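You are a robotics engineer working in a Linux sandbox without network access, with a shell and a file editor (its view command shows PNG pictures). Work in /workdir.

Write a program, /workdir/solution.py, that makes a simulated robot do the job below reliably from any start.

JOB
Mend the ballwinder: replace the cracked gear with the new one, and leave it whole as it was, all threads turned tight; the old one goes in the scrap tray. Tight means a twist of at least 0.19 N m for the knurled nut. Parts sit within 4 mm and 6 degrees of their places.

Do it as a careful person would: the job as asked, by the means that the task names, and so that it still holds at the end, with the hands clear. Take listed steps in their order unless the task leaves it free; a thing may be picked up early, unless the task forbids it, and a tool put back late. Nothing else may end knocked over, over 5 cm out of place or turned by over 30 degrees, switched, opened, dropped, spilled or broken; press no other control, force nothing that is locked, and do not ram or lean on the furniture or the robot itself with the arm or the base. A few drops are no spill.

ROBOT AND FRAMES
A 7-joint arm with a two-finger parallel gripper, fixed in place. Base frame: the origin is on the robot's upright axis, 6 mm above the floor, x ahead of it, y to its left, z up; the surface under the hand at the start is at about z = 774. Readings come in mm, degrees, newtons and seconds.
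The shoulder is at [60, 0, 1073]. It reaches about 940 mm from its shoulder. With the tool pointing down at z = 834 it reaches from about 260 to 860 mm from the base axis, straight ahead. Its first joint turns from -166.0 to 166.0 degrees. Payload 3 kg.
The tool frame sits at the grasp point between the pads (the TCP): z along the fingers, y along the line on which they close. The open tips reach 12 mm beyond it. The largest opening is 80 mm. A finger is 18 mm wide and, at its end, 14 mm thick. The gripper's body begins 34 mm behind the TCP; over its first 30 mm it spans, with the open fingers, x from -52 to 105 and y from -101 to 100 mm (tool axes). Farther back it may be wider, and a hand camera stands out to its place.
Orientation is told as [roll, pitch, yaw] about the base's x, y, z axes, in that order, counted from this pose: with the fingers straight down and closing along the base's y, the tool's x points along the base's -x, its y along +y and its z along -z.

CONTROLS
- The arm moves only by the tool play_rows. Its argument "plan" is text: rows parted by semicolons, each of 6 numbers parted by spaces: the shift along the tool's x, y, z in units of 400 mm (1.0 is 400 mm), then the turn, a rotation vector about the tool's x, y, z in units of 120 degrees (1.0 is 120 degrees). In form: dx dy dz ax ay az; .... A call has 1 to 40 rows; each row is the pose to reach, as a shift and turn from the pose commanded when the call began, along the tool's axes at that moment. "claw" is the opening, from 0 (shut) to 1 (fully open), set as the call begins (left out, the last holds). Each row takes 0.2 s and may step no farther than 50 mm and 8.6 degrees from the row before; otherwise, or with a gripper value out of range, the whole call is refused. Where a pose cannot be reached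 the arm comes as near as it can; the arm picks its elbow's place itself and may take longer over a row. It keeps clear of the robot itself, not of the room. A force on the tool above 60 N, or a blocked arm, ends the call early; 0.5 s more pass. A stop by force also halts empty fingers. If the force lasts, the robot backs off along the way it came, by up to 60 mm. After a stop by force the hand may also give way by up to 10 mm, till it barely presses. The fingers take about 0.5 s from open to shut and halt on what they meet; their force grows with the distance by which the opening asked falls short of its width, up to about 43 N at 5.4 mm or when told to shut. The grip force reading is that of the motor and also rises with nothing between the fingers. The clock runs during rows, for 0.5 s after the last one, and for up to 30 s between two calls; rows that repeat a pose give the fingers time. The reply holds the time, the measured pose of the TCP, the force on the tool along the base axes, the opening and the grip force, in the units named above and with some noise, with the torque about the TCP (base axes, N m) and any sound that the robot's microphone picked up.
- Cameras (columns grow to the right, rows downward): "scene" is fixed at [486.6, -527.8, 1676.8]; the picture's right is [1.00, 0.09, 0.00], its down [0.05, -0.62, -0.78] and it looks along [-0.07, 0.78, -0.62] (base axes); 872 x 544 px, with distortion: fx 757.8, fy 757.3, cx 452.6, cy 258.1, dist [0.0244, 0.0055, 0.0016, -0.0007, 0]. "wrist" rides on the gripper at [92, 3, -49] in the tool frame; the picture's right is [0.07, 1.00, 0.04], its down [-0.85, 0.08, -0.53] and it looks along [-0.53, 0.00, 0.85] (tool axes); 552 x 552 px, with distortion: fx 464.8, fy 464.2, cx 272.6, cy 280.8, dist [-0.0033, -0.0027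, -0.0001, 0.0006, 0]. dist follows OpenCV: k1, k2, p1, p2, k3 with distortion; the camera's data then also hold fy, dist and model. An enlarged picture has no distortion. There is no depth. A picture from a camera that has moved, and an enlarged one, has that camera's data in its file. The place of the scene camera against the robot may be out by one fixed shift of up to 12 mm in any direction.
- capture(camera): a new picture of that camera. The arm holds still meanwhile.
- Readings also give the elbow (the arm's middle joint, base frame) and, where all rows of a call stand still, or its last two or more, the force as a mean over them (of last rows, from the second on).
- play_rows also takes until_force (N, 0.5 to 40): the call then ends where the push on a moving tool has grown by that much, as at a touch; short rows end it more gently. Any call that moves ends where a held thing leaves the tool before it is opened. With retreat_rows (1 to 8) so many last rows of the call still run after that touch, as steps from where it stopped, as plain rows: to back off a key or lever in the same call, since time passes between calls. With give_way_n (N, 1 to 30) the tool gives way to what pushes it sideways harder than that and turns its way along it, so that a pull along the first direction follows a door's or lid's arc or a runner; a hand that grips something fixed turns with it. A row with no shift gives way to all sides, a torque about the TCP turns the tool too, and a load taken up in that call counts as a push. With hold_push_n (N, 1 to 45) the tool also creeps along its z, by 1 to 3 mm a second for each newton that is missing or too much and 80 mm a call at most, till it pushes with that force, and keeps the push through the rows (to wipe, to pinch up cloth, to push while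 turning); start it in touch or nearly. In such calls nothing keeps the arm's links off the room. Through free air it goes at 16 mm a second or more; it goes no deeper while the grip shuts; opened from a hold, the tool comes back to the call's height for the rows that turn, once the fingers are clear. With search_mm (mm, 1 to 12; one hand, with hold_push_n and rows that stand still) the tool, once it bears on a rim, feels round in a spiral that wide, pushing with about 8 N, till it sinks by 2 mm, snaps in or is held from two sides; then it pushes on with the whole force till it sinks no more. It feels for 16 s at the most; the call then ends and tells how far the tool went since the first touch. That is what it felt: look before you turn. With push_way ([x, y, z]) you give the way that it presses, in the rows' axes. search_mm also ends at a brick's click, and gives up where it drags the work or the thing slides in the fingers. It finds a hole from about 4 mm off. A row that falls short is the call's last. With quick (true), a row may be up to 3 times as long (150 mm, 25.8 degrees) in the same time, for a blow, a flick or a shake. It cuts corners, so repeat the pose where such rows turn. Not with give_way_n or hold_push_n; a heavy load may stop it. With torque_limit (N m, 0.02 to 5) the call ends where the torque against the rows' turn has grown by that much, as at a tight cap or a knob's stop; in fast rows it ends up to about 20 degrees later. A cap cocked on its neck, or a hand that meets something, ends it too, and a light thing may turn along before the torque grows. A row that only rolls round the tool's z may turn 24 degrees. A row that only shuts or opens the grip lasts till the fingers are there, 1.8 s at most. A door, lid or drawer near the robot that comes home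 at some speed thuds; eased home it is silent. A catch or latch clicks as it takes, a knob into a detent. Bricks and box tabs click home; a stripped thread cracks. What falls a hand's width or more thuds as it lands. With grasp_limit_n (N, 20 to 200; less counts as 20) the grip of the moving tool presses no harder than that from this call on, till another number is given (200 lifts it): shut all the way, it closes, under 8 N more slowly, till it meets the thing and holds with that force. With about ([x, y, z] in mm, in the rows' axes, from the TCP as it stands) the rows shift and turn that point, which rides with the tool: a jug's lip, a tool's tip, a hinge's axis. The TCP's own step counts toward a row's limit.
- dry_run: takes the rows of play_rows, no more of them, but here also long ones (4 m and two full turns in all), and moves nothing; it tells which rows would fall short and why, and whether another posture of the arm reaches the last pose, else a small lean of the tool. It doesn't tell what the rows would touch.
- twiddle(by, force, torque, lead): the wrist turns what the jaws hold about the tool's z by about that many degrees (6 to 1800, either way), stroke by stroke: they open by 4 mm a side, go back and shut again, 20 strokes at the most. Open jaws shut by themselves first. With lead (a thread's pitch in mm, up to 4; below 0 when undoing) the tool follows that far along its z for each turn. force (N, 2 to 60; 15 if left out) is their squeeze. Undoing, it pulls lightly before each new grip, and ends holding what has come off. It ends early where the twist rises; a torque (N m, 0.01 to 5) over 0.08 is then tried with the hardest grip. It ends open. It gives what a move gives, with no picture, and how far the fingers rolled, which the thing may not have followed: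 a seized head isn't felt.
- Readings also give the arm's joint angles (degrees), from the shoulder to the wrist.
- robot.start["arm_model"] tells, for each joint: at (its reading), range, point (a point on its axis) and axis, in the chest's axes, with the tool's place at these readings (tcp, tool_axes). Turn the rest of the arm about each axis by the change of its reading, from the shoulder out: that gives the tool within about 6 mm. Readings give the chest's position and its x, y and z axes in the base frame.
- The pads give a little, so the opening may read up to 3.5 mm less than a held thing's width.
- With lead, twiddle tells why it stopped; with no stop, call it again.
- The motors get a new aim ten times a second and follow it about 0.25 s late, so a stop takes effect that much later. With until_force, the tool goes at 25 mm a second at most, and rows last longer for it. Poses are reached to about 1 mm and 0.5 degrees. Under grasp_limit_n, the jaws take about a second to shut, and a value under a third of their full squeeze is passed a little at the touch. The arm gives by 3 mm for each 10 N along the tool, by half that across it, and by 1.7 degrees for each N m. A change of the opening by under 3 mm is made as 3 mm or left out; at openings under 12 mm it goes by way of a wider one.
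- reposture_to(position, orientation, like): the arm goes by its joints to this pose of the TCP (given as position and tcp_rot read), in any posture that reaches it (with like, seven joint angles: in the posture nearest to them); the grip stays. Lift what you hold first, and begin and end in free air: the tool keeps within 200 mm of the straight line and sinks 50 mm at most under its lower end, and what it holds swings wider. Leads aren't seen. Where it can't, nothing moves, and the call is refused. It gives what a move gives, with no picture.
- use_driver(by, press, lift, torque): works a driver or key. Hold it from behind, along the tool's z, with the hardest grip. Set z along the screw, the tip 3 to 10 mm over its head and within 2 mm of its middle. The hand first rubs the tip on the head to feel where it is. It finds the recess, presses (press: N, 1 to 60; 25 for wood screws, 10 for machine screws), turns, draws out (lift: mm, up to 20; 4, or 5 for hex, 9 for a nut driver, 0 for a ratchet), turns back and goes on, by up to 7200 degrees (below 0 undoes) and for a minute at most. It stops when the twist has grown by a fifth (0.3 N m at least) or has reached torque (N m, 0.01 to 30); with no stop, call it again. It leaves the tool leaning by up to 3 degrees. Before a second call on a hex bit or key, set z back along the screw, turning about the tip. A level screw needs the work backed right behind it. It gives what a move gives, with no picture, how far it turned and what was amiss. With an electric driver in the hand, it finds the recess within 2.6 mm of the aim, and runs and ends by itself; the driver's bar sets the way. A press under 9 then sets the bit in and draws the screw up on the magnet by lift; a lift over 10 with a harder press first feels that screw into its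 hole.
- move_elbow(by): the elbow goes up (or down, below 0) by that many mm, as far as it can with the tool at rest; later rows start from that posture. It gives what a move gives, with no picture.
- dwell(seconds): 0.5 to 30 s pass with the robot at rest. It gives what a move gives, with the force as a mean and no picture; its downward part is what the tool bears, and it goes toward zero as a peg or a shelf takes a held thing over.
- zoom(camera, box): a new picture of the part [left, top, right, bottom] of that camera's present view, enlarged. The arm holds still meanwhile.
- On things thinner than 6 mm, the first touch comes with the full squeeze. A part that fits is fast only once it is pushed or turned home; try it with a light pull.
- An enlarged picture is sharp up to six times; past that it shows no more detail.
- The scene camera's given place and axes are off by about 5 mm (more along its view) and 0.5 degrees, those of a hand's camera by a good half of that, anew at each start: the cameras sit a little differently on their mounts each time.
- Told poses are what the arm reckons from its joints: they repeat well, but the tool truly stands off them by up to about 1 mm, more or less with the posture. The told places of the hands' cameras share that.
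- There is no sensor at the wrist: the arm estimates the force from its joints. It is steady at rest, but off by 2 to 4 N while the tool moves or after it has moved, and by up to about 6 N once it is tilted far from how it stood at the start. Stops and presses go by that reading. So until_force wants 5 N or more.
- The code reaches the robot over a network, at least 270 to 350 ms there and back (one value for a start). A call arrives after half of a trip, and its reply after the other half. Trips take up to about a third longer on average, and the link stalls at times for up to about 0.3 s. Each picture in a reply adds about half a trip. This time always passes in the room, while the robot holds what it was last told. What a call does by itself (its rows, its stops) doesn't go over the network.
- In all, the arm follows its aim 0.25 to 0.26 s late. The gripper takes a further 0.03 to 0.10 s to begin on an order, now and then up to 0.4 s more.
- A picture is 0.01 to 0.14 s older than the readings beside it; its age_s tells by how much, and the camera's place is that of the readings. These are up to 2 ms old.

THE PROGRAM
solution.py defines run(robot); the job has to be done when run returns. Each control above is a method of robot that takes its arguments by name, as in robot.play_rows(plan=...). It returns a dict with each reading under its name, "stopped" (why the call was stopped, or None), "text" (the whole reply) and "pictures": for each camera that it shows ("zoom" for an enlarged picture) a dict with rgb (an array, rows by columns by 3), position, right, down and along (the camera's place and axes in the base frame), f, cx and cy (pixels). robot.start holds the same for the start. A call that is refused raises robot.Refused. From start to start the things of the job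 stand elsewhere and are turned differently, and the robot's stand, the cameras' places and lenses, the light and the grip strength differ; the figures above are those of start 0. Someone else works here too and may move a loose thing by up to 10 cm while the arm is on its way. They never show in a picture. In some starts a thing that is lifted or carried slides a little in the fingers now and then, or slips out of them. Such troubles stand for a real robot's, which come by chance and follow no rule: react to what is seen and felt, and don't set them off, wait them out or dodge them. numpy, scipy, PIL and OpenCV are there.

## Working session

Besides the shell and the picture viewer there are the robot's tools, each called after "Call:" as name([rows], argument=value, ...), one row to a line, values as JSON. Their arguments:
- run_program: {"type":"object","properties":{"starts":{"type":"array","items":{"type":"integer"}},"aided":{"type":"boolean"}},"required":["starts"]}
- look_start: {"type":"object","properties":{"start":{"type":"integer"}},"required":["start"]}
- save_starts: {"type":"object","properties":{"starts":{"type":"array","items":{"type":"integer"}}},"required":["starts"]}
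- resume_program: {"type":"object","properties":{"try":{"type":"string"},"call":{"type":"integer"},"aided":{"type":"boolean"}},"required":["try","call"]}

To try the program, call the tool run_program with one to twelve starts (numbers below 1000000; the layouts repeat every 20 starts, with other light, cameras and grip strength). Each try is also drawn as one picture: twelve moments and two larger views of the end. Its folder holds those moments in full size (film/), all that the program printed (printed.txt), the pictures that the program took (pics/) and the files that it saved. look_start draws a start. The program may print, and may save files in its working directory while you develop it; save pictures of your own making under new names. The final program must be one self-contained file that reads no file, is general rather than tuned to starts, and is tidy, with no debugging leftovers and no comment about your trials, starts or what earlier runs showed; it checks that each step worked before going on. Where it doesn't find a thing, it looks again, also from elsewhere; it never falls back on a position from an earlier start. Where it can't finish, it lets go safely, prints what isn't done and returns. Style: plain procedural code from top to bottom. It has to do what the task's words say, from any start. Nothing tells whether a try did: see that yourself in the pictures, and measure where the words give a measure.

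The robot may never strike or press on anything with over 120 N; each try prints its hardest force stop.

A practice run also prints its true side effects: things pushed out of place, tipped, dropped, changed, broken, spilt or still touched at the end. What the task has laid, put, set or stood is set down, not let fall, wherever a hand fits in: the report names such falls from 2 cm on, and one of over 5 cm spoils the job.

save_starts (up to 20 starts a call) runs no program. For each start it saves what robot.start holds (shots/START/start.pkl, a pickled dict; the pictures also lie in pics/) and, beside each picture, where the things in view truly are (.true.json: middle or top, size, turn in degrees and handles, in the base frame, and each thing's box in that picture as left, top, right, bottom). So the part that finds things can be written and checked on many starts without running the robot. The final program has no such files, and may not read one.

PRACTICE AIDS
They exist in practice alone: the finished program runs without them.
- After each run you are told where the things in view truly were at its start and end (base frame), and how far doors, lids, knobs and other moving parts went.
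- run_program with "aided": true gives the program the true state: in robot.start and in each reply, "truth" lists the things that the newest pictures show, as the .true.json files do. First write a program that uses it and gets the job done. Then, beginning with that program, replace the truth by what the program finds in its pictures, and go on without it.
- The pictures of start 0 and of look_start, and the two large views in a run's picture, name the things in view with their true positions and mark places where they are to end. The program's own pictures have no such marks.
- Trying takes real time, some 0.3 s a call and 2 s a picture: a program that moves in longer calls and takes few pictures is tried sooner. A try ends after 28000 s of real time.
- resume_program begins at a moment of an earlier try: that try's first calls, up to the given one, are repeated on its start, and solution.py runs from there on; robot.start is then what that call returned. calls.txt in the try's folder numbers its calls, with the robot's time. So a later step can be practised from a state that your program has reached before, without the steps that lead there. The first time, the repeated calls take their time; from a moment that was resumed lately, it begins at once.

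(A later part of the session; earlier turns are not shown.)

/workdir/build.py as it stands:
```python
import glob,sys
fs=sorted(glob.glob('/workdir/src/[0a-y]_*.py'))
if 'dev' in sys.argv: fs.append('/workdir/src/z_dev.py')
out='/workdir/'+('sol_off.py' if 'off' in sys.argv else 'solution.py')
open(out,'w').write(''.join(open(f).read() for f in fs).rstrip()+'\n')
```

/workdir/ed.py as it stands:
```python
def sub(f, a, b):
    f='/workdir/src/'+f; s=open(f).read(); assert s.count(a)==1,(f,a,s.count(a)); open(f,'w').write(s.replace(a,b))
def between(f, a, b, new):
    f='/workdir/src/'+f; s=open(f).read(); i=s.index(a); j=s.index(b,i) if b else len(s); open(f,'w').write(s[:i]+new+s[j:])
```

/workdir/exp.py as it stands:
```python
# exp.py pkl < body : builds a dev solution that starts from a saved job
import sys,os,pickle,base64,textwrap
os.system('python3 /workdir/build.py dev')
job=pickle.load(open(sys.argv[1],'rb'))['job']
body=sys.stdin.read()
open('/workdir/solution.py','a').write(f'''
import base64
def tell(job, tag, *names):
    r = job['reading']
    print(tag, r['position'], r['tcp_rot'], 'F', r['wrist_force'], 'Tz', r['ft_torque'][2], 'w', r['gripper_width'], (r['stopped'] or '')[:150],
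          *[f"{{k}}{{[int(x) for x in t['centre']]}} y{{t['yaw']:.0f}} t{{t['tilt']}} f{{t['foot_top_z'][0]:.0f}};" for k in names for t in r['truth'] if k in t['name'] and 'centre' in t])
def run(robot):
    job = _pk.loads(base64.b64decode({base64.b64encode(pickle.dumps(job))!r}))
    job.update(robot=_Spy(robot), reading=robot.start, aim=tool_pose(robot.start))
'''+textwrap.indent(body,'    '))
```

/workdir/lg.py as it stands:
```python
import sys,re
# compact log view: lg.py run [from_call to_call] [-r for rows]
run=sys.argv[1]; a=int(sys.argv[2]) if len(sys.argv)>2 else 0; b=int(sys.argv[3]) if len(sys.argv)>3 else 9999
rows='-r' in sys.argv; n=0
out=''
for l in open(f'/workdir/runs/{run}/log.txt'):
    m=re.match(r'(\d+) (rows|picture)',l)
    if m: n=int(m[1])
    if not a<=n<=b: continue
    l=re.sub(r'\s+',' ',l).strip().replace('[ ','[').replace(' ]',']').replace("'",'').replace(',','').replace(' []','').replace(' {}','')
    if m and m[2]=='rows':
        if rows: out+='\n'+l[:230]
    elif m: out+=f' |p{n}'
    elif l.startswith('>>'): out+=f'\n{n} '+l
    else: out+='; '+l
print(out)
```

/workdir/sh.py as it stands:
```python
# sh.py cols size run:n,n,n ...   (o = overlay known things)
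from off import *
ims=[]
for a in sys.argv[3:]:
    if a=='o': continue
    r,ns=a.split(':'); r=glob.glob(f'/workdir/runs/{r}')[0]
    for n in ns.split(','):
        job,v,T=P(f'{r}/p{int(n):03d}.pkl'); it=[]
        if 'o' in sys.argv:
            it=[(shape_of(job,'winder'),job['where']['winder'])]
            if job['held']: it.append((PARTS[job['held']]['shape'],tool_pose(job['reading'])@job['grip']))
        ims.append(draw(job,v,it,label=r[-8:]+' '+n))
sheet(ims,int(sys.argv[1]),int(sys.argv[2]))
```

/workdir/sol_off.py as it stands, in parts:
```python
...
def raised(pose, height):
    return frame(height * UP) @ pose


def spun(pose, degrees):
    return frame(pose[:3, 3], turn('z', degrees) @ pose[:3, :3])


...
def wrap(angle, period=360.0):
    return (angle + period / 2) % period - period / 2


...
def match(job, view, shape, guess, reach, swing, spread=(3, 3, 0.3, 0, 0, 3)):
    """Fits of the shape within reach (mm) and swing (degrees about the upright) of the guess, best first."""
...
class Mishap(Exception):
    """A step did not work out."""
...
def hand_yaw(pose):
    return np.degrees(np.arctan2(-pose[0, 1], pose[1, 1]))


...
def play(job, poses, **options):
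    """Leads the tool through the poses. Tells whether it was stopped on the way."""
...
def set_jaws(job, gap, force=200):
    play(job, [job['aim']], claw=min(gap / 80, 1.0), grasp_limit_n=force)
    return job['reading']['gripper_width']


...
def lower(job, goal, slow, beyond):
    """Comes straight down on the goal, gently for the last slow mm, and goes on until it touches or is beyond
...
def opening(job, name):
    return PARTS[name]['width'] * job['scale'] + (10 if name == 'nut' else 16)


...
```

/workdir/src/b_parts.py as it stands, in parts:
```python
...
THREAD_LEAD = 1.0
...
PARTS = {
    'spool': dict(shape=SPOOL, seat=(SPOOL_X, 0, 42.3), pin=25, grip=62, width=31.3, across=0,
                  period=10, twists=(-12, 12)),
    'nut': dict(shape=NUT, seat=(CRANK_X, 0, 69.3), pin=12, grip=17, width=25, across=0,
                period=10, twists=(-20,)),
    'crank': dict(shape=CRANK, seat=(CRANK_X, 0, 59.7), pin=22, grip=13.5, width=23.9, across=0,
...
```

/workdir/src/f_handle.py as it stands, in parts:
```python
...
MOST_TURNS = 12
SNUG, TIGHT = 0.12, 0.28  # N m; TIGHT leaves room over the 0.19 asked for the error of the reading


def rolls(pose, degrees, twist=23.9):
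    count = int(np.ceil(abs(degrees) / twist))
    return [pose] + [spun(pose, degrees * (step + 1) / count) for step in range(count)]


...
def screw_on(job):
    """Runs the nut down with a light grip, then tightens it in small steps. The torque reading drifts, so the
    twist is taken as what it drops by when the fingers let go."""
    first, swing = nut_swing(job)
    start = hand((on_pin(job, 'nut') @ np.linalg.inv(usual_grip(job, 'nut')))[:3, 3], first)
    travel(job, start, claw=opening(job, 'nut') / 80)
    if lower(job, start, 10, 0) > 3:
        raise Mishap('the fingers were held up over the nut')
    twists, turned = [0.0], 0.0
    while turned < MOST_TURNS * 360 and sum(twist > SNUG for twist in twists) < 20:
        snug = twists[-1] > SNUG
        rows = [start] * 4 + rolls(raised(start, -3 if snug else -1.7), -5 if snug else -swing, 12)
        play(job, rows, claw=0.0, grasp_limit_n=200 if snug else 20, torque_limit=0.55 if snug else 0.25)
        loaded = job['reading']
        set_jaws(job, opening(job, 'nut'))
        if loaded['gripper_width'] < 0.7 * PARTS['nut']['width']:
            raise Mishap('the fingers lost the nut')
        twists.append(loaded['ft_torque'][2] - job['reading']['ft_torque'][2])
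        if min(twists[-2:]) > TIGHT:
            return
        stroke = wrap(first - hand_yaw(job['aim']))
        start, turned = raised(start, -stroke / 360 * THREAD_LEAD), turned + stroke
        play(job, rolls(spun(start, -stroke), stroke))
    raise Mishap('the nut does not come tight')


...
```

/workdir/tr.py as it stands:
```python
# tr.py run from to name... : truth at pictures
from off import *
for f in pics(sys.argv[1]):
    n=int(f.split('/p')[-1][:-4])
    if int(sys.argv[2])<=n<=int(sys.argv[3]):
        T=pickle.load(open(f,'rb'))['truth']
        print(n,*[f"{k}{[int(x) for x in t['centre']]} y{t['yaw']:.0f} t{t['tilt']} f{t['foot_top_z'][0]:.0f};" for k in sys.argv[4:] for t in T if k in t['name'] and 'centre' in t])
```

Call:
run_program(starts=[5], aided=true)

```text
start 5: the program ran to its end; ended at 1382 s after 649 calls; force stops 0; side effects: none; picture: runs/019_start5/film.png
truly, at the start (base frame, mm): ballwinder base middle [552.0, 344.0, 835.0], turned -35.0 degrees; large gear middle [504.0, 378.0, 836.0], turned -35.0 degrees; new gear middle [648.0, 149.0, 805.0], turned -153.0 degrees; gear cover middle [542.0, 351.0, 840.0], turned -35.0 degrees; winding spool middle [581.0, 324.0, 875.0], turned -35.0 degrees; crank middle [485.0, 391.0, 871.0], turned 145.0 degrees; knurled nut middle [504.0, 378.0, 871.0], turned -35.0 degrees; scrap top [447.0, 515.0, 799.0], turned 12.0 degrees; purple project board middle [581.0, 325.0, 783.0], turned -46.0 degrees
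truly, at the end (base frame, mm): ballwinder base middle [549.0, 342.0, 835.0], turned -39.0 degrees; large gear middle [503.0, 378.0, 836.0], turned -40.0 degrees; gear cover middle [540.0, 349.0, 840.0], turned -38.0 degrees; winding spool middle [577.0, 321.0, 875.0], turned -39.0 degrees; crank middle [487.0, 393.0, 871.0], turned 138.0 degrees; knurled nut middle [503.0, 379.0, 871.0], turned 14.0 degrees; cracked gear middle [454.0, 519.0, 809.0], turned -24.0 degrees; scrap top [452.0, 519.0, 799.0], turned 12.0 degrees; purple project board middle [584.0, 328.0, 783.0], turned -47.0 degrees; scrap tray middle [452.0, 519.0, 805.0], turned 12.0 degrees; ballwinder leaflet middle [709.0, 652.0, 904.0], turned -45.0 degrees; starch bottle trigger middle [898.0, 477.0, 952.0], turned to -0.0 degrees (shut 0.0, open 20.0); iron heat dial middle [405.0, 756.0, 851.0], turned to 0.0 degrees (shut 0.0, open 270.0)
truly, parts that move: starch bottle trigger turns from 0 (shut) to 20 (open) degrees: -0 at the start, -0 to -0 on the way, -0 at the end; iron heat dial turns from 0 (shut) to 270 (open) degrees: 0 at the start, 0 to 0 on the way, 0 at the end; bobbin winder start key slides from 0 (shut) to 2 (open) mm: -0 at the start, -0 to -0 on the way, -0 at the end
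scale 0.983 true 0.983 err [ 0.2  0.1 -0.3] yaw -0.0 mount [ 1.3 -2.6 -2.5  0.3  0.2  0.2] board [-1. -1.] 0.1 [587. 229.] [585.0, 225.0, 23.0]
call 354 Trouble: the nut does not come tight.
call 478 Trouble: the nut does not come tight.
call 554 Trouble: the nut does not come tight.
The ballwinder is mended and the cracked gear is in the scrap tray.
```

```bash
cd /workdir; python3 lg.py 019_start5 170 240 | cut -c1-420; cat > tw.py <<'E'
import sys,re
# tw.py run from to : nut strokes
a,b=int(sys.argv[2]),int(sys.argv[3]); R=[]
for l in open(f'/workdir/runs/{sys.argv[1]}/log.txt'):
    m=re.match(r"(\d+) rows (\d+) (\{.*?\}) t (\S+) (\[.*?\]) (\[.*?\]) F (\[.*?\]) Tz (\S+) w (\S+) (.*)",l)
    if m and a<=int(m[1])<=b: R.append([eval(x) for x in m.groups()])
for r,q in zip(R,R[1:]):
    if 'torque_limit' in r[2]:
        print(r[0],int(r[2].get('grasp_limit_n',0)),'z',r[4][2],'yaw',r[5][2],'Fz',round(r[6][2]-q[6][2],1),'T',r[7],'dT',round(r[7]-q[7],2),'w',r[8],'stop' if any('stop' in x.lower() for x in r[9]) else '')
E
python3 tw.py 019_start5 200 360
```

```text
; lower 0.0 |p174; match 1056 12 4 [0.54] [0.4 -0.2 -0.1 0. 0. 0.1]
174 >> slip_on spool; lower 23.7; height_over 23.7; lower 0.7; height_over 0.7; feel False short by 0.0
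180 >> locate spool |p182; match 1380 12 4 [0.52] [-1.4 0.9 0.2 0. 0. 0.1]; match 1056 12 4 [0.51 0.22] [-0.3 0.1 0. 0. 0. 0.]; pose_on_pin spool (0.8 0.3 array([0.2 0.3 0.3 -0.  -0.  -0.]))
182 >> mount crank
182 >> take crank |p184; match 244 12 4 [0.76 0.75] [0.4 -0.2 -0.3 0. 0. 0.1]; lower 0.0 |p189; match 1380 12 4 [0.57 0.16] [2. -1.5 0. 0. 0. -0.2]
189 >> slip_on crank; lower 1.3; height_over 1.3; feel False short by 0.0
194 >> locate crank |p196; match 1380 12 4 [0.58 0.29] [-0.6 0.5 -0. 0. 0. 0.]; match 1380 12 4 [0.53 0.25] [-0.6 0.5 -0. 0. 0. 0.]; pose_on_pin crank (0.67 -1.8 array([1.  -0.4 0.  -1.7 -9.  -1.1]))
196 >> mount nut
196 >> take nut |p198; match 360 12 0 [0.73] [-0.5 -0.2 0. 0. 0. -0.6]; lower 0.0 |p203; match 1380 12 4 [0.57 0.35] [0.2 -0.2 -0.2 0. 0. 0.]
203 >> slip_on nut; lower 5.5; height_over 5.5
204 >> start_nut; feel True short by -6.3; feel False short by 0.0
209 >> locate nut |p211; match 1984 12 4 [0.43 0.29] [0.2 0.6 -0. 0. 0. 0.]; match 1624 12 4 [0.49 0.21] [0.2 0.6 0.1 0. 0. 0.]; pose_on_pin nut (0.67 4.6 array([-0.3 -0.4 4.7 0.2 0.  -0.]))
211 >> screw_on; lower 0.0
205 0 z 884.9 yaw -69.6 Fz 0.9 T 0.09 dT 0.02 w 24.0 
214 20 z 883.7 yaw -70.0 Fz 3.3 T 0.08 dT -0.02 w 25.1 
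217 20 z 883.9 yaw -25.7 Fz 0.1 T -0.09 dT 0.02 w 25.5 stop
220 20 z 884.0 yaw -69.6 Fz 4.7 T -0.07 dT -0.02 w 25.7 
223 20 z 883.7 yaw -69.4 Fz 3.3 T -0.01 dT -0.1 w 25.5 
226 20 z 883.9 yaw -69.6 Fz 0.1 T 0.06 dT 0.02 w 24.9 stop
229 20 z 882.6 yaw -69.9 Fz 3.9 T -0.13 dT -0.05 w 24.0 
232 20 z 882.8 yaw -69.6 Fz 4.2 T -0.08 dT 0.01 w 24.6 
235 20 z 882.6 yaw -69.6 Fz 4.1 T -0.11 dT 0.02 w 25.3 
238 20 z 882.2 yaw -69.5 Fz 4.1 T -0.08 dT -0.01 w 25.5 
241 20 z 881.9 yaw -69.4 Fz 4.3 T -0.08 dT 0.0 w 25.5 
244 20 z 881.8 yaw -69.7 Fz 4.0 T 0.01 dT -0.01 w 25.3 
247 20 z 881.7 yaw -69.4 Fz 4.0 T -0.03 dT -0.02 w 24.0 
250 20 z 881.5 yaw -69.7 Fz 4.3 T 0.02 dT 0.02 w 24.6 
253 20 z 881.2 yaw -69.7 Fz 4.2 T 0.01 dT -0.02 w 25.3 
256 20 z 880.9 yaw -69.5 Fz 4.0 T -0.05 dT -0.02 w 25.5 
259 20 z 880.7 yaw -69.4 Fz 4.4 T -0.07 dT 0.0 w 25.5 
262 20 z 880.8 yaw -69.4 Fz 4.0 T -0.07 dT 0.01 w 25.1 
265 20 z 880.5 yaw -69.6 Fz 4.7 T -0.27 dT -0.02 w 24.0 
268 20 z 880.3 yaw -69.4 Fz 4.3 T -0.02 dT 0.01 w 24.4 
271 20 z 880.1 yaw -69.6 Fz 4.4 T -0.06 dT -0.01 w 25.3 
274 20 z 879.4 yaw -69.8 Fz 3.6 T -0.02 dT -0.04 w 25.7 
277 20 z 879.6 yaw -69.4 Fz 1.0 T -0.11 dT -0.18 w 25.5 
280 20 z 879.6 yaw -69.6 Fz 4.1 T 0.04 dT 0.01 w 25.3 
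283 20 z 879.5 yaw -69.5 Fz 4.5 T -0.15 dT 0.0 w 24.0 
286 20 z 879.4 yaw -69.3 Fz 0.1 T 0.0 dT 0.0 w 24.6 stop
289 20 z 878.5 yaw 6.9 Fz -0.1 T 0.11 dT 0.17 w 25.1 stop
292 200 z 878.6 yaw 8.6 Fz 7.2 T 0.32 dT 0.32 w 23.8 
295 200 z 878.7 yaw 8.3 Fz 7.1 T 0.22 dT 0.17 w 23.8 
298 200 z 878.8 yaw 8.5 Fz 6.5 T 0.22 dT 0.3 w 23.5 
301 200 z 878.8 yaw 8.6 Fz 6.2 T 0.14 dT 0.25 w 23.5 
304 200 z 878.8 yaw 8.5 Fz 6.1 T 0.22 dT 0.27 w 23.5 
307 200 z 878.9 yaw 8.4 Fz 6.2 T 0.25 dT 0.24 w 23.5 
310 200 z 879.0 yaw 8.5 Fz 5.6 T 0.27 dT 0.24 w 23.5 
313 200 z 878.9 yaw 8.3 Fz 6.3 T 0.19 dT 0.25 w 23.5 
316 200 z 879.1 yaw 8.5 Fz 7.5 T -0.06 dT 0.13 w 23.5 
319 200 z 879.1 yaw 8.3 Fz 5.5 T 0.18 dT 0.15 w 23.5 
322 200 z 879.1 yaw 8.4 Fz 6.0 T 0.05 dT 0.17 w 23.5 
325 200 z 879.0 yaw 8.4 Fz 6.3 T -0.06 dT 0.2 w 23.8 
328 200 z 878.9 yaw 8.3 Fz 5.6 T 0.23 dT 0.26 w 23.8 
331 200 z 879.0 yaw 8.3 Fz 5.5 T 0.11 dT 0.18 w 23.8 
334 200 z 878.8 yaw 8.3 Fz 6.3 T 0.07 dT 0.21 w 23.8 
337 200 z 879.1 yaw 8.1 Fz 5.8 T 0.06 dT 0.24 w 23.8 
340 200 z 879.0 yaw 8.3 Fz 5.0 T 0.15 dT 0.19 w 23.5 
343 200 z 879.1 yaw 8.2 Fz 6.8 T 0.0 dT 0.12 w 23.8 
346 20 z 878.9 yaw 2.7 Fz 0.7 T 0.11 dT 0.19 w 24.4 stop
349 200 z 877.8 yaw 8.3 Fz 5.6 T -0.04 dT 0.03 w 23.8 
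352 20 z 877.3 yaw 1.4 Fz 0.3 T 0.09 dT 0.23 w 24.6 stop
```

```bash
cd /workdir && python3 tw.py 019_start5 355 650 | awk '{printf "%s:%s y%s F%s dT%s%s | ", $1,$2,$6,$8,$12,$15}'; echo; python3 tr.py 019_start5 170 660 base knurled crank board | cut -c1-220; python3 sh.py 3 330 019_start5:182,189,196,203,211,359 o
```

```text
362:20 y3.3 F0.7 dT0.19stop | 365:200 y8.3 F5.6 dT0.07 | 368:20 y1.6 F2.0 dT0.02stop | 371:20 y2.1 F0.7 dT0.12stop | 374:20 y0.0 F0.2 dT0.11stop | 377:20 y0.7 F-1.7 dT0.26stop | 380:200 y8.0 F5.8 dT0.0 | 383:20 y0.5 F0.0 dT0.04stop | 386:20 y-0.5 F1.4 dT0.11stop | 389:20 y1.5 F-0.4 dT0.2stop | 392:200 y8.3 F6.2 dT-0.06 | 395:20 y-0.6 F-0.3 dT0.23stop | 398:200 y8.2 F6.2 dT-0.04 | 401:20 y-2.0 F-1.1 dT0.18stop | 404:200 y8.1 F5.9 dT0.02 | 407:20 y-0.4 F-0.5 dT0.15stop | 410:200 y8.3 F5.3 dT0.0 | 413:20 y-1.0 F0.2 dT0.12stop | 416:20 y-0.3 F2.1 dT0.23stop | 419:200 y8.2 F6.0 dT0.14 | 422:200 y8.4 F5.6 dT0.12 | 425:20 y-0.7 F0.6 dT0.21stop | 428:200 y8.3 F6.2 dT0.08 | 431:20 y-3.6 F0.8 dT0.12stop | 434:20 y-3.0 F0.1 dT0.08stop | 437:20 y-4.6 F2.0 dT0.07stop | 440:20 y-4.6 F-0.1 dT0.28stop | 443:200 y8.2 F5.3 dT0.07 | 446:20 y-2.9 F0.0 dT0.24stop | 449:200 y8.3 F6.1 dT0.23 | 452:200 y8.5 F5.8 dT0.11 | 455:20 y-3.1 F-1.0 dT0.13stop | 458:200 y8.5 F5.4 dT0.19 | 461:200 y8.8 F5.8 dT0.22 | 464:200 y8.5 F5.8 dT0.19 | 467:200 y8.4 F6.2 dT0.21 | 470:200 y8.6 F6.1 dT0.21 | 473:200 y8.7 F6.1 dT0.2 | 476:200 y8.5 F5.8 dT0.19 | 489:20 y-13.0 F1.4 dT-0.02stop | 492:20 y-8.6 F0.4 dT0.08stop | 495:20 y-7.2 F1.7 dT0.13stop | 498:200 y6.2 F5.9 dT0.23 | 501:200 y6.5 F5.9 dT0.22 | 504:200 y6.5 F5.2 dT0.19 | 507:200 y6.4 F5.4 dT0.21 | 510:200 y6.4 F6.0 dT0.23 | 513:200 y6.5 F5.4 dT0.22 | 516:200 y6.3 F5.8 dT0.24 | 519:200 y6.5 F5.2 dT0.28 | 522:200 y6.2 F5.7 dT0.2 | 525:200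 y6.2 F5.9 dT0.24 | 528:200 y6.3 F5.9 dT0.16 | 531:200 y6.5 F5.3 dT0.24 | 534:200 y6.6 F5.9 dT0.16 | 537:200 y6.4 F6.2 dT0.2 | 540:200 y6.3 F5.5 dT0.26 | 543:200 y6.4 F5.8 dT0.28 | 546:200 y6.3 F5.2 dT0.25 | 549:200 y6.6 F5.9 dT0.23 | 552:200 y6.6 F6.2 dT0.21 | 562:20 y-8.8 F0.3 dT0.08stop | 565:20 y-10.1 F-0.1 dT0.04stop | 568:20 y-12.5 F0.1 dT0.03stop | 571:20 y-12.4 F0.6 dT-0.03stop | 574:20 y-7.5 F-0.4 dT0.1stop | 577:20 y-9.2 F0.1 dT0.09stop | 580:20 y-12.0 F0.1 dT0.08stop | 583:20 y-12.1 F1.3 dT0.28stop | 586:200 y5.7 F6.3 dT0.28 | 589:200 y5.7 F6.7 dT0.21 | 592:200 y5.9 F5.8 dT0.26 | 595:200 y5.9 F6.2 dT0.2 | 598:200 y5.7 F5.8 dT0.2 | 601:200 y5.9 F7.2 dT0.23 | 604:200 y5.8 F5.8 dT0.3 | 607:200 y5.6 F5.8 dT0.24 | 610:200 y7.4 F0.4 dT-0.42stop | 613:20 y-9.7 F0.2 dT0.04stop | 616:20 y-7.6 F0.1 dT0.07stop | 619:20 y-9.5 F1.3 dT0.12stop | 622:200 y6.0 F5.6 dT0.3 | 625:200 y6.0 F5.9 dT0.24 | 628:200 y5.9 F6.3 dT0.22 | 631:200 y6.1 F5.9 dT0.28 | 634:200 y6.0 F5.3 dT0.34 | 637:200 y6.0 F5.9 dT0.26 | 640:200 y6.0 F5.7 dT0.37 | 643:200 y6.1 F5.3 dT0.35 | 
174 base[553, 344, 835] y-35 t0 f795; knurled[275, 362, 780] y-33 t0 f772; crank[336, 300, 789] y131 t0 f772; board[582, 325, 783] y-46 t0 f772;
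182 base[553, 344, 835] y-35 t0 f795; knurled[275, 362, 780] y-33 t0 f772; crank[336, 300, 789] y131 t0 f772; board[582, 325, 783] y-46 t0 f772;
184 base[553, 344, 835] y-35 t0 f795; knurled[275, 362, 780] y-33 t0 f772; crank[336, 300, 789] y131 t0 f772; board[582, 325, 783] y-46 t0 f772;
189 base[553, 344, 835] y-35 t0 f795; knurled[275, 362, 780] y-33 t0 f772; crank[485, 391, 947] y145 t1 f929; board[582, 325, 783] y-46 t0 f772;
196 base[552, 344, 835] y-35 t0 f795; knurled[275, 362, 780] y-33 t0 f772; crank[485, 392, 869] y144 t8 f846; board[582, 325, 783] y-46 t0 f772;
198 base[552, 344, 835] y-35 t0 f795; knurled[275, 362, 780] y-33 t0 f772; crank[485, 392, 869] y144 t8 f846; board[582, 325, 783] y-46 t0 f772;
203 base[552, 344, 835] y-35 t0 f795; knurled[504, 378, 940] y-3 t0 f931; crank[485, 392, 869] y144 t8 f846; board[582, 325, 783] y-46 t0 f772;
211 base[553, 344, 835] y-35 t0 f795; knurled[504, 378, 876] y-89 t0 f868; crank[485, 392, 869] y144 t8 f846; board[582, 325, 783] y-46 t0 f772;
359 base[553, 344, 835] y-35 t0 f795; knurled[505, 378, 871] y28 t0 f863; crank[487, 390, 871] y143 t0 f853; board[583, 327, 783] y-46 t0 f772;
483 base[551, 342, 835] y-37 t0 f795; knurled[503, 377, 871] y21 t0 f863; crank[487, 390, 871] y140 t0 f853; board[583, 327, 783] y-46 t0 f772;
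485 base[551, 342, 835] y-37 t0 f795; knurled[503, 377, 871] y21 t0 f863; crank[487, 390, 871] y140 t0 f853; board[583, 327, 783] y-46 t0 f772;
559 base[550, 342, 835] y-38 t0 f795; knurled[503, 378, 871] y17 t0 f863; crank[487, 392, 871] y139 t0 f853; board[583, 327, 783] y-46 t0 f772;
648 base[549, 342, 835] y-39 t0 f795; knurled[503, 379, 871] y14 t0 f863; crank[487, 393, 871] y138 t0 f853; board[584, 328, 783] y-47 t0 f772;
```

View /workdir/v/a.png

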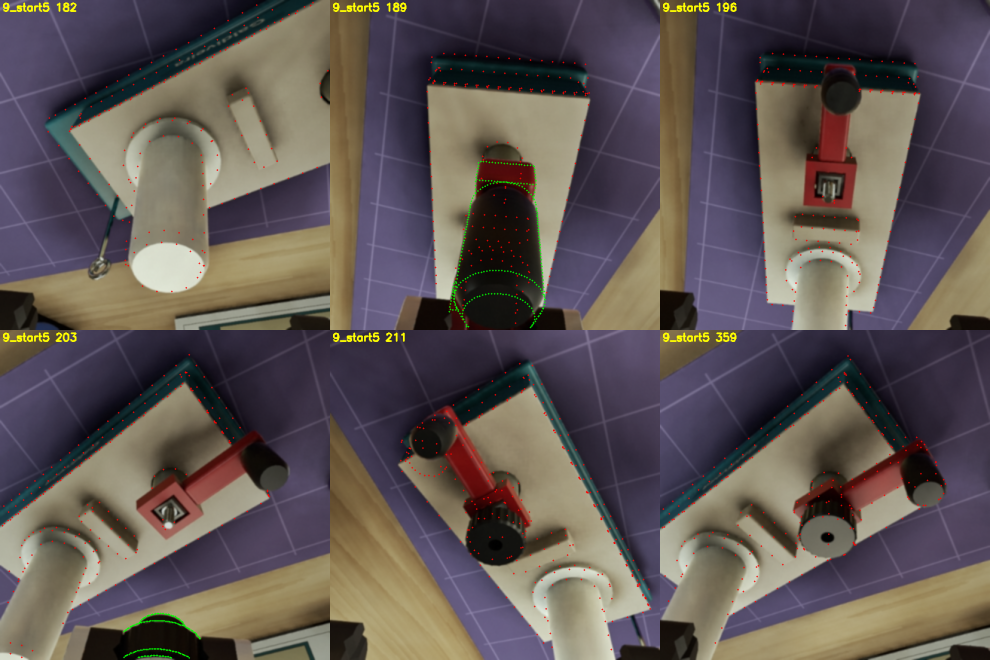

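```bash
cd /workdir && python3 tw.py 015_start4 255 310; python3 lg.py 019_start5 286 296 -r; python3 exp.py runs/019_start5/p211.pkl <<'E'
def show(tag):
    r = job['reading']; T = {t['name']: t for t in r['truth']}
    print(tag, 'yaw', r['tcp_rot'][2], 'F', r['wrist_force'], 'Tz', r['ft_torque'][2], 'w', r['gripper_width'], r['grasp_force'], 'nut', T['knurled nut']['yaw'], 'base', T['ballwinder base']['yaw'], 'crank', T['crank']['yaw'], T['crank']['tilt'])
start = job['aim']
play(job, [start]); show('open')
set_jaws(job, 0); show('shut')
for k in range(0, 64, 3):
    play(job, [spun(raised(start, -3), -k)]); show(k)
    if k in (6, 30):
        play(job, [job['aim']] * 10); show('wait')
set_jaws(job, 36); show('open')
E
```

```text
256 20 z 889.0 yaw -34.0 Fz 1.9 T 0.0 dT -0.01 w 26.6 
259 20 z 888.7 yaw -34.1 Fz 4.1 T -0.12 dT -0.17 w 25.2 
262 20 z 888.2 yaw -34.2 Fz 4.5 T -0.05 dT -0.02 w 26.9 
265 20 z 887.6 yaw -34.2 Fz 3.0 T 0.09 dT 0.13 w 26.3 
268 200 z 888.2 yaw 22.2 Fz 5.8 T -0.02 dT -0.02 w 25.5 
271 20 z 888.1 yaw -34.3 Fz 3.7 T 0.01 dT 0.0 w 26.6 
274 20 z 887.9 yaw -34.3 Fz 3.9 T 0.02 dT 0.02 w 26.6 
277 20 z 887.8 yaw -34.4 Fz 4.1 T 0.06 dT 0.05 w 25.2 
280 20 z 887.1 yaw -34.3 Fz 2.6 T -0.02 dT -0.04 w 26.9 
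283 20 z 886.5 yaw -34.5 Fz 1.9 T 0.06 dT -0.15 w 26.0 
286 20 z 886.6 yaw -34.3 Fz 3.0 T 0.09 dT 0.05 w 25.2 
289 20 z 885.9 yaw 3.3 Fz 0.8 T 0.25 dT 0.16 w 25.2 stop
292 200 z 888.3 yaw 22.6 Fz 5.1 T 0.27 dT 0.25 w 26.3 
295 200 z 887.7 yaw 22.7 Fz 8.4 T 0.4 dT 0.47 w 26.3 
298 200 z 887.9 yaw 22.9 Fz 3.9 T 0.56 dT 0.47 w 25.5 

286 rows 12 {claw: 0.0 grasp_limit_n: 20.0 torque_limit: 0.25} t 707.8 [504.8 378.4 879.4] [-0.1 0.1 -69.3] F [-0.6 0.2 0.5] Tz 0.0 w 24.6 [stopped in row 12: the torque grew by the amount asked; the commanded pose is now the meas
287 rows 1 {claw: 0.43 grasp_limit_n: 200.0} t 709.1 [504.7 378.3 879.4] [0.0 0.1 -69.2] F [-1.0 -0.1 0.4] Tz 0.0 w 34.5 [mean force: [-0.87 -0.02 0.46]]
288 rows 5 t 711.0 [504.7 378.6 878.9] [-0.1 0.0 13.7] F [-1.7 0.7 -0.2] Tz -0.1 w 34.5
289 rows 12 {claw: 0.0 grasp_limit_n: 20.0 torque_limit: 0.25} t 713.9 [504.9 378.3 878.5] [0.0 0.0 6.9] F [0.3 -0.1 0.1] Tz 0.11 w 25.1 [stopped in row 7: the torque grew by the amount asked; the commanded pose is now the measure
290 rows 1 {claw: 0.43 grasp_limit_n: 200.0} t 715.1 [504.8 378.3 878.5] [0.0 0.0 6.4] F [0.3 -0.4 0.2] Tz -0.06 w 35.0 [mean force: [0.46 -0.07 -0.21]]
291 rows 2 t 716.4 [504.8 378.5 878.7] [0.0 0.0 13.0] F [-0.1 0.9 0.5] Tz -0.02 w 35.0
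292 rows 6 {claw: 0.0 grasp_limit_n: 200.0 torque_limit: 0.55} t 718.6 [504.9 378.5 878.6] [-0.1 -0.1 8.6] F [-2.8 -1.3 6.8] Tz 0.32 w 23.8
293 rows 1 {claw: 0.43 grasp_limit_n: 200.0} t 720.8 [504.8 378.5 878.6] [-0.1 -0.1 8.5] F [-0.6 0.5 -0.4] Tz 0.0 w 34.8 [mean force: [-0.84 0.37 -0.43]]
294 rows 2 t 722.1 [504.8 378.6 878.7] [-0.1 -0.1 13.1] F [-0.4 0.2 0.0] Tz -0.05 w 34.8
295 rows 6 {claw: 0.0 grasp_limit_n: 200.0 torque_limit: 0.55} t 724.5 [505.1 378.6 878.7] [-0.2 0.0 8.3] F [-4.0 -2.6 7.2] Tz 0.22 w 23.8
296 rows 1 {claw: 0.43 grasp_limit_n: 200.0} t 726.7 [505.1 378.6 878.7] [-0.2 0.1 8.2] F [-2.4 0.2 0.1] Tz 0.05 w 34.5 [mean force: [-2.35 0.33 0.08]]
```

Call:
resume_program(try="019_start5", call=291, aided=true)

```text
start 5: the program ran to its end; ended at 750 s after 27 calls; force stops 0; side effects: the hand isn't clear of ww base; picture: runs/020_start5/film.png
truly, at the start (base frame, mm): ballwinder base middle [552.0, 344.0, 835.0], turned -35.0 degrees; large gear middle [504.0, 378.0, 836.0], turned -35.0 degrees; new gear middle [648.0, 149.0, 805.0], turned -153.0 degrees; gear cover middle [542.0, 351.0, 840.0], turned -35.0 degrees; winding spool middle [581.0, 324.0, 875.0], turned -35.0 degrees; crank middle [485.0, 391.0, 871.0], turned 145.0 degrees; knurled nut middle [504.0, 378.0, 871.0], turned -35.0 degrees; scrap top [447.0, 515.0, 799.0], turned 12.0 degrees; purple project board middle [581.0, 325.0, 783.0], turned -46.0 degrees
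truly, at the end (base frame, mm): ballwinder base middle [525.0, 323.0, 835.0], turned -70.0 degrees; large gear middle [505.0, 378.0, 836.0], turned -71.0 degrees; gear cover middle [522.0, 334.0, 840.0], turned -70.0 degrees; winding spool middle [538.0, 291.0, 875.0], turned -69.0 degrees; crank middle [498.0, 399.0, 871.0], turned 107.0 degrees; knurled nut middle [505.0, 379.0, 871.0], turned -25.0 degrees; cracked gear middle [453.0, 518.0, 809.0], turned -24.0 degrees; scrap top [451.0, 518.0, 799.0], turned 11.0 degrees; purple project board middle [582.0, 326.0, 783.0], turned -47.0 degrees; scrap tray middle [451.0, 518.0, 805.0], turned 11.0 degrees; ballwinder leaflet middle [709.0, 652.0, 904.0], turned -45.0 degrees; iron heat dial middle [405.0, 756.0, 851.0], turned to 0.0 degrees (shut 0.0, open 270.0); iron middle [394.0, 745.0, 847.0], turned 45.0 degrees; starch bottle trigger middle [898.0, 477.0, 952.0], turned to -0.0 degrees (shut 0.0, open 20.0); small orange t-shirt middle [118.0, 555.0, 803.0], its own corners (two of the hem, then the upper outer ends) [[177.0, 503.0, 773.0], [120.0, 547.0, 773.0], [152.0, 659.0, 773.0], [103.0, 462.0, 773.0]], the middle of its top edge [74.0, 630.0, 777.0], 20% lying open; starch bottle middle [926.0, 463.0, 884.0], turned -27.0 degrees
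truly, parts that move: starch bottle trigger turns from 0 (shut) to 20 (open) degrees: -0 at the start, -0 to -0 on the way, -0 at the end; iron heat dial turns from 0 (shut) to 270 (open) degrees: 0 at the start, 0 to 0 on the way, 0 at the end; bobbin winder start key slides from 0 (shut) to 2 (open) mm: -0 at the start, -0 to -0 on the way, -0 at the end
open yaw 13.1 F [0.0, 1.2, 0.6] Tz -0.02 w 35.0 0.1 nut 37.0 base -35.0 crank 143.0 0
shut yaw 13.1 F [-0.4, 0.5, 0.9] Tz 0.07 w 23.8 52.0 nut 37.0 base -35.0 crank 143.0 0
0 yaw 13.1 F [-3.5, -3.0, 8.4] Tz -0.06 w 23.8 51.9 nut 37.0 base -35.0 crank 143.0 0
3 yaw 10.6 F [-3.4, -2.4, 5.9] Tz 0.2 w 23.8 51.8 nut 35.0 base -35.0 crank 143.0 0
6 yaw 7.8 F [0.0, 2.4, 4.0] Tz 0.31 w 23.8 52.3 nut 32.0 base -35.0 crank 143.0 0
wait yaw 7.4 F [-1.3, 2.1, 5.4] Tz 0.1 w 23.8 52.1 nut 31.0 base -35.0 crank 143.0 0
9 yaw 4.5 F [-2.2, 1.4, 5.7] Tz 0.22 w 23.8 51.9 nut 29.0 base -35.0 crank 143.0 0
12 yaw 1.8 F [-2.6, 0.6, 5.4] Tz 0.24 w 23.8 52.1 nut 26.0 base -35.0 crank 143.0 0
15 yaw -1.1 F [-1.7, 1.2, 6.3] Tz 0.32 w 23.8 52.3 nut 23.0 base -35.0 crank 143.0 0
18 yaw -4.1 F [-3.1, -1.7, 6.7] Tz 0.34 w 23.8 51.5 nut 20.0 base -36.0 crank 142.0 0
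21 yaw -7.1 F [2.2, 1.8, 3.0] Tz 0.27 w 23.8 51.9 nut 17.0 base -37.0 crank 141.0 0
24 yaw -10.1 F [-3.0, 0.2, 9.3] Tz 0.35 w 23.8 52.0 nut 14.0 base -37.0 crank 140.0 0
27 yaw -13.0 F [-1.0, -0.6, 9.3] Tz 0.25 w 23.8 52.3 nut 11.0 base -39.0 crank 139.0 0
30 yaw -15.9 F [-1.2, 2.0, 4.5] Tz 0.44 w 23.8 51.7 nut 8.0 base -40.0 crank 137.0 0
wait yaw -16.5 F [-3.9, -1.3, 5.9] Tz 0.12 w 23.8 52.5 nut 8.0 base -41.0 crank 137.0 0
33 yaw -19.8 F [-1.7, 1.3, 3.9] Tz 0.01 w 23.8 51.6 nut 5.0 base -43.0 crank 134.0 0
36 yaw -22.6 F [-1.7, 0.3, 5.8] Tz 0.1 w 23.8 51.5 nut 2.0 base -46.0 crank 132.0 0
39 yaw -25.5 F [-1.2, -3.1, 6.2] Tz 0.18 w 23.8 51.9 nut -1.0 base -49.0 crank 129.0 0
42 yaw -28.4 F [-3.7, -1.9, 8.9] Tz 0.35 w 23.8 51.1 nut -4.0 base -51.0 crank 126.0 0
45 yaw -31.5 F [-2.9, -2.9, 8.4] Tz 0.25 w 23.8 52.0 nut -7.0 base -54.0 crank 124.0 0
48 yaw -34.3 F [-4.9, -1.5, 8.5] Tz 0.35 w 23.8 51.5 nut -10.0 base -56.0 crank 121.0 0
51 yaw -37.4 F [-3.9, -0.6, 9.2] Tz 0.5 w 23.8 52.1 nut -13.0 base -59.0 crank 118.0 0
54 yaw -40.2 F [0.1, -0.9, 5.7] Tz 0.3 w 23.8 52.7 nut -16.0 base -62.0 crank 116.0 0
57 yaw -43.2 F [-2.5, -2.2, 9.0] Tz 0.41 w 23.8 52.2 nut -19.0 base -64.0 crank 113.0 0
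60 yaw -46.3 F [-1.8, 1.2, 8.3] Tz 0.29 w 23.8 51.8 nut -22.0 base -67.0 crank 110.0 0
63 yaw -49.3 F [-2.7, 1.6, 4.9] Tz 0.3 w 23.8 51.5 nut -25.0 base -70.0 crank 107.0 0
open yaw -49.5 F [-2.1, 0.0, -0.5] Tz -0.06 w 35.6 0.1 nut -25.0 base -70.0 crank 107.0 0
```

```bash
cd /workdir && python3 exp.py runs/019_start5/p211.pkl <<'E'
def show(tag):
    r = job['reading']; T = {t['name']: t for t in r['truth']}
    print(tag, 't', r['time'], 'z', r['position'][2], 'yaw', r['tcp_rot'][2], 'F', r['wrist_force'], 'Tz', r['ft_torque'][2], 'w', r['gripper_width'], 'nut', T['knurled nut']['yaw'] - T['ballwinder base']['yaw'], 'base', T['ballwinder base']['yaw'])
start = job['aim']
for tag, f in (('still', lambda k: start), ('roll3', lambda k: spun(start, -3 * k)), ('roll.5', lambda k: spun(start, -45 - .5 * k)), ('updown', lambda k: spun(raised(start, 6 * (k % 2)), -52))):
    o = []
    for k in range(15):
        play(job, [f(k)]); o.append(job['reading']['ft_torque'][2])
    print(tag, o)
play(job, rolls(job['aim'], 52))
for k in range(3):
    job['reading'] = r = robot.twiddle(by=40, torque=0.25, lead=1)
    print([l for l in r['text'].split('\n') if len(l) > 75]); show('twiddle')
E
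```

```text
(no output)
```

Call:
resume_program(try="019_start5", call=291, aided=true)

```text
start 5: the program ran to its end; ended at 820 s after 64 calls; force stops 0; side effects: the hand isn't clear of ww base; picture: runs/021_start5/film.png
truly, at the start (base frame, mm): ballwinder base middle [552.0, 344.0, 835.0], turned -35.0 degrees; large gear middle [504.0, 378.0, 836.0], turned -35.0 degrees; new gear middle [648.0, 149.0, 805.0], turned -153.0 degrees; gear cover middle [542.0, 351.0, 840.0], turned -35.0 degrees; winding spool middle [581.0, 324.0, 875.0], turned -35.0 degrees; crank middle [485.0, 391.0, 871.0], turned 145.0 degrees; knurled nut middle [504.0, 378.0, 871.0], turned -35.0 degrees; scrap top [447.0, 515.0, 799.0], turned 12.0 degrees; purple project board middle [581.0, 325.0, 783.0], turned -46.0 degrees
truly, at the end (base frame, mm): ballwinder base middle [553.0, 344.0, 835.0], turned -35.0 degrees; large gear middle [505.0, 378.0, 836.0], turned -36.0 degrees; gear cover middle [544.0, 351.0, 840.0], turned -35.0 degrees; winding spool middle [582.0, 325.0, 875.0], turned -34.0 degrees; crank middle [487.0, 391.0, 871.0], turned 143.0 degrees; knurled nut middle [505.0, 378.0, 871.0], turned 30.0 degrees; cracked gear middle [452.0, 517.0, 809.0], turned -24.0 degrees; scrap top [450.0, 517.0, 799.0], turned 12.0 degrees; purple project board middle [582.0, 326.0, 783.0], turned -46.0 degrees; scrap tray middle [450.0, 517.0, 805.0], turned 12.0 degrees; ballwinder leaflet middle [709.0, 652.0, 904.0], turned -45.0 degrees; iron heat dial middle [405.0, 756.0, 851.0], turned to 0.0 degrees (shut 0.0, open 270.0); iron middle [394.0, 745.0, 847.0], turned 45.0 degrees; starch bottle trigger middle [898.0, 477.0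, 952.0], turned to -0.0 degrees (shut 0.0, open 20.0); small orange t-shirt middle [118.0, 555.0, 803.0], its own corners (two of the hem, then the upper outer ends) [[177.0, 503.0, 773.0], [120.0, 547.0, 773.0], [152.0, 659.0, 773.0], [103.0, 462.0, 773.0]], the middle of its top edge [74.0, 630.0, 777.0], 20% lying open; starch bottle middle [926.0, 463.0, 884.0], turned -27.0 degrees
truly, parts that move: iron heat dial turns from 0 (shut) to 270 (open) degrees: 0 at the start, 0 to 0 on the way, 0 at the end; starch bottle trigger turns from 0 (shut) to 20 (open) degrees: -0 at the start, -0 to -0 on the way, -0 at the end
still [-0.01, 0.0, -0.01, 0.0, -0.01, -0.02, -0.02, -0.03, -0.02, -0.02, -0.03, -0.04, -0.03, -0.03, -0.04]
roll3 [-0.04, 0.0, -0.1, -0.07, 0.07, -0.02, -0.09, -0.09, -0.09, -0.04, -0.07, -0.09, -0.04, -0.07, -0.13]
roll.5 [-0.03, -0.02, -0.07, -0.04, -0.01, -0.06, -0.11, -0.09, -0.11, -0.16, -0.19, -0.15, -0.12, -0.14, -0.09]
updown [-0.09, -0.3, -0.04, -0.23, 0.1, -0.19, 0.03, -0.06, 0.02, -0.26, 0.01, -0.24, 0.01, -0.09, 0.09]
[]
twiddle t 795.0 z 878.8 yaw 10.8 F [-0.2, -0.3, -0.2] Tz -0.11 w 37.8 nut 68.0 base -35.0
[]
twiddle t 807.4 z 878.8 yaw 10.6 F [-0.7, 0.0, 0.7] Tz -0.06 w 37.8 nut 68.0 base -35.0
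[]
twiddle t 819.8 z 878.8 yaw 8.4 F [-0.5, -0.5, 0.3] Tz -0.1 w 38.1 nut 65.0 base -35.0
```

```bash
cd /workdir && python3 exp.py runs/019_start5/p211.pkl <<'E'
def rel():
    T = {t['name']: t for t in job['reading']['truth']}
    return T['knurled nut']['yaw'] - T['ballwinder base']['yaw'], T['ballwinder base']['yaw']
play(job, rolls(job['aim'], -45))
set_jaws(job, 0)
play(job, rolls(job['aim'], 20, 5))
print(rel())
start = job['aim']
for k in range(14):
    play(job, [start] * 4 + rolls(raised(start, -5.5), -5), claw=0.0)
    a = job['reading']; ra = rel()
    set_jaws(job, 35); b = job['reading']
    print(k, 'z', a['position'][2], b['position'][2], 'defl', round(a['tcp_rot'][2] - b['tcp_rot'][2], 1), 'dF', (np.array(a['wrist_force']) - b['wrist_force']).round(1), 'T', a['ft_torque'][2], b['ft_torque'][2], 'dT', round(a['ft_torque'][2] - b['ft_torque'][2], 2), 'w', a['gripper_width'], ra, rel())
    start = spun(start, -5)
    play(job, [start])
play(job, rolls(job['aim'], 45))
r = robot.twiddle(by=20, torque=0.25, lead=1); print(r['text'], r['stopped'], r.keys())
E
```

```text
(no output)
```

Call:
resume_program(try="019_start5", call=291, aided=true)

```text
start 5: the program ran to its end; ended at 808 s after 47 calls; force stops 0; side effects: the hand isn't clear of ww base; picture: runs/022_start5/film.png
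truly, at the start (base frame, mm): ballwinder base middle [552.0, 344.0, 835.0], turned -35.0 degrees; large gear middle [504.0, 378.0, 836.0], turned -35.0 degrees; new gear middle [648.0, 149.0, 805.0], turned -153.0 degrees; gear cover middle [542.0, 351.0, 840.0], turned -35.0 degrees; winding spool middle [581.0, 324.0, 875.0], turned -35.0 degrees; crank middle [485.0, 391.0, 871.0], turned 145.0 degrees; knurled nut middle [504.0, 378.0, 871.0], turned -35.0 degrees; scrap top [447.0, 515.0, 799.0], turned 12.0 degrees; purple project board middle [581.0, 325.0, 783.0], turned -46.0 degrees
truly, at the end (base frame, mm): ballwinder base middle [543.0, 332.0, 835.0], turned -50.0 degrees; large gear middle [505.0, 378.0, 836.0], turned -52.0 degrees; gear cover middle [536.0, 341.0, 840.0], turned -50.0 degrees; crank middle [492.0, 395.0, 871.0], turned 127.0 degrees; knurled nut middle [505.0, 378.0, 871.0], turned -6.0 degrees; cracked gear middle [459.0, 522.0, 809.0], turned -25.0 degrees; scrap top [457.0, 522.0, 799.0], turned 11.0 degrees; purple project board middle [586.0, 328.0, 783.0], turned -47.0 degrees; scrap tray middle [457.0, 522.0, 805.0], turned 11.0 degrees; ballwinder leaflet middle [709.0, 652.0, 904.0], turned -45.0 degrees; iron heat dial middle [405.0, 756.0, 851.0], turned to 0.0 degrees (shut 0.0, open 270.0); iron middle [394.0, 745.0, 847.0], turned 45.0 degrees; starch bottle trigger middle [898.0, 477.0, 952.0], turned to -0.0 degrees (shut 0.0, open 20.0); small orange t-shirt middle [118.0, 555.0, 803.0], its own corners (two of the hem, then the upper outer ends) [[177.0, 503.0, 773.0], [120.0, 547.0, 773.0], [152.0, 659.0, 773.0], [103.0, 462.0, 773.0]], the middle of its top edge [74.0, 630.0, 777.0], 20% lying open; starch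 bottle middle [926.0, 463.0, 884.0], turned -27.0 degrees
truly, parts that move: iron heat dial turns from 0 (shut) to 270 (open) degrees: 0 at the start, 0 to 0 on the way, 0 at the end; starch bottle trigger turns from 0 (shut) to 20 (open) degrees: -0 at the start, -0 to -0 on the way, -0 at the end
(92.0, -35.0)
0 z 878.7 878.6 defl 0.2 dF [-5.6 -4.6 12.8] T 0.12 -0.03 dT 0.15 w 23.5 (87.0, -35.0) (87.0, -35.0)
1 z 878.7 878.7 defl 0.1 dF [-3.6 -3.6 14.3] T -0.03 -0.09 dT 0.06 w 23.5 (83.0, -35.0) (82.0, -35.0)
2 z 878.7 878.5 defl 0.1 dF [-3.3 -3.1 14.2] T 0.25 0.08 dT 0.17 w 23.8 (78.0, -35.0) (78.0, -35.0)
3 z 878.9 878.8 defl 0.0 dF [-4.  -4.2 13.1] T 0.15 -0.04 dT 0.19 w 23.8 (74.0, -35.0) (74.0, -35.0)
4 z 878.9 878.8 defl 0.1 dF [-3.9 -3.8 13. ] T 0.22 -0.06 dT 0.28 w 23.8 (69.0, -35.0) (69.0, -35.0)
5 z 878.8 878.7 defl 0.0 dF [-1.1 -2.2  9.7] T 0.29 -0.08 dT 0.37 w 23.8 (64.0, -35.0) (64.0, -35.0)
6 z 878.6 878.7 defl -0.1 dF [-3.8 -1.8 10.6] T 0.35 -0.06 dT 0.41 w 23.8 (60.0, -35.0) (59.0, -35.0)
7 z 878.6 878.6 defl 0.0 dF [-1.2 -0.5  8. ] T 0.25 -0.18 dT 0.43 w 24.0 (55.0, -35.0) (55.0, -35.0)
8 z 878.9 878.6 defl 0.0 dF [-2.5 -2.  11.9] T 0.2 -0.1 dT 0.3 w 24.0 (51.0, -35.0) (51.0, -35.0)
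9 z 878.9 878.8 defl 0.3 dF [-2.9 -3.5 12.2] T 0.47 -0.1 dT 0.57 w 24.0 (47.0, -35.0) (47.0, -35.0)
10 z 879.0 879.0 defl -0.1 dF [-2.9 -3.9 10.6] T 0.26 -0.12 dT 0.38 w 24.2 (47.0, -39.0) (46.0, -39.0)
11 z 879.2 879.1 defl -0.1 dF [-1.8 -1.  12.6] T 0.2 -0.11 dT 0.31 w 24.2 (46.0, -43.0) (46.0, -43.0)
12 z 879.1 879.0 defl 0.0 dF [ 0.  -1.9 10.5] T 0.15 -0.11 dT 0.26 w 24.2 (46.0, -47.0) (46.0, -47.0)
13 z 879.0 878.9 defl 0.0 dF [0.5 0.2 9.2] T 0.15 -0.15 dT 0.3 w 24.4 (45.0, -51.0) (45.0, -51.0)
time: 808.2
position: [504.2, 378.6, 878.5]
tcp_rot: [0.0, 0.0, -56.7]
wrist_force: [-1.2, -0.5, 0.5]
mean force: [-1.25, -0.51, 0.6]
ft_torque: [-0.06, -0.1, -0.13]
gripper_width: 39.6
grasp_force: 0.0
joint angles: [44.8, 21.8, -4.4, 120.1, 2.6, 38.3, 95.4]
elbow: [202.0, 132.0, 1335.9]
chest position: [-0.2, 0.0, 1073.0]
chest axes: [[1.0, 0.0, 0.0], [0.0, 1.0, 0.0], [0.0, 0.0, 1.0]]
fingers rolled: 20.0
strokes: 2 None dict_keys(['stopped', 'text', 'time', 'position', 'tcp_rot', 'wrist_force', 'mean force', 'ft_torque', 'gripper_width', 'grasp_force', 'joint angles', 'elbow', 'chest position', 'chest axes', 'fingers rolled', 'strokes', 'truth', 'pictures'])
```

```bash
cd /workdir && python3 - <<'E'
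from ed import *
between('f_handle.py','SNUG, TIGHT','\n\ndef rolls','''SNUG, TIGHT = 0.12, 0.19  # N m
''')
sub('f_handle.py','''    """Runs the nut down with a light grip, then tightens it in small steps. The torque reading drifts, so the
    twist is taken as what it drops by when the fingers let go."""''','''    """Runs the nut down with a light grip, then tightens it in small steps with a hard one. The torque reading
    drifts as the arm moves, so the twist is taken as what it drops by when the fingers let go. The nut counts as
    tight when several such twists together exceed what is asked by more than their error."""''')
between('f_handle.py','    twists, turned = [0.0], 0.0',"    raise Mishap('the nut does not come tight')",'''    twists, surplus, turned, used = [0.0], 0.0, 0.0, 0.0
    while turned < MOST_TURNS * 360 and sum(twist > SNUG for twist in twists) < 16:
        snug = max(twists[-2:]) > SNUG
        back = used if not snug else min(used, 45) if used > swing - 5 else 0
        used -= back
        rest = spun(raised(start, -turned / 360 * THREAD_LEAD), -used)
        play(job, rolls(spun(rest, -back), back))
        play(job, [rest] * 4 + rolls(raised(rest, -2.5 if snug else -1.7), -5 if snug else -swing, 12),
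             claw=0.0, grasp_limit_n=200 if snug else 20, torque_limit=0.8 if snug else 0.25)
        loaded = job['reading']
        set_jaws(job, opening(job, 'nut'))
        if loaded['gripper_width'] < 0.7 * PARTS['nut']['width']:
            raise Mishap('the fingers lost the nut')
        twists.append(loaded['ft_torque'][2] - job['reading']['ft_torque'][2])
        surplus = max(0.0, surplus + min(twists[-1] - TIGHT, 0.15))
        if surplus > 0.24:
            return
        stroke = wrap(hand_yaw(rest) - hand_yaw(job['aim']))
        turned, used = turned + stroke, used + stroke
''')
E
python3 build.py dev && python3 -c "import solution"
```

```text
(no output)
```

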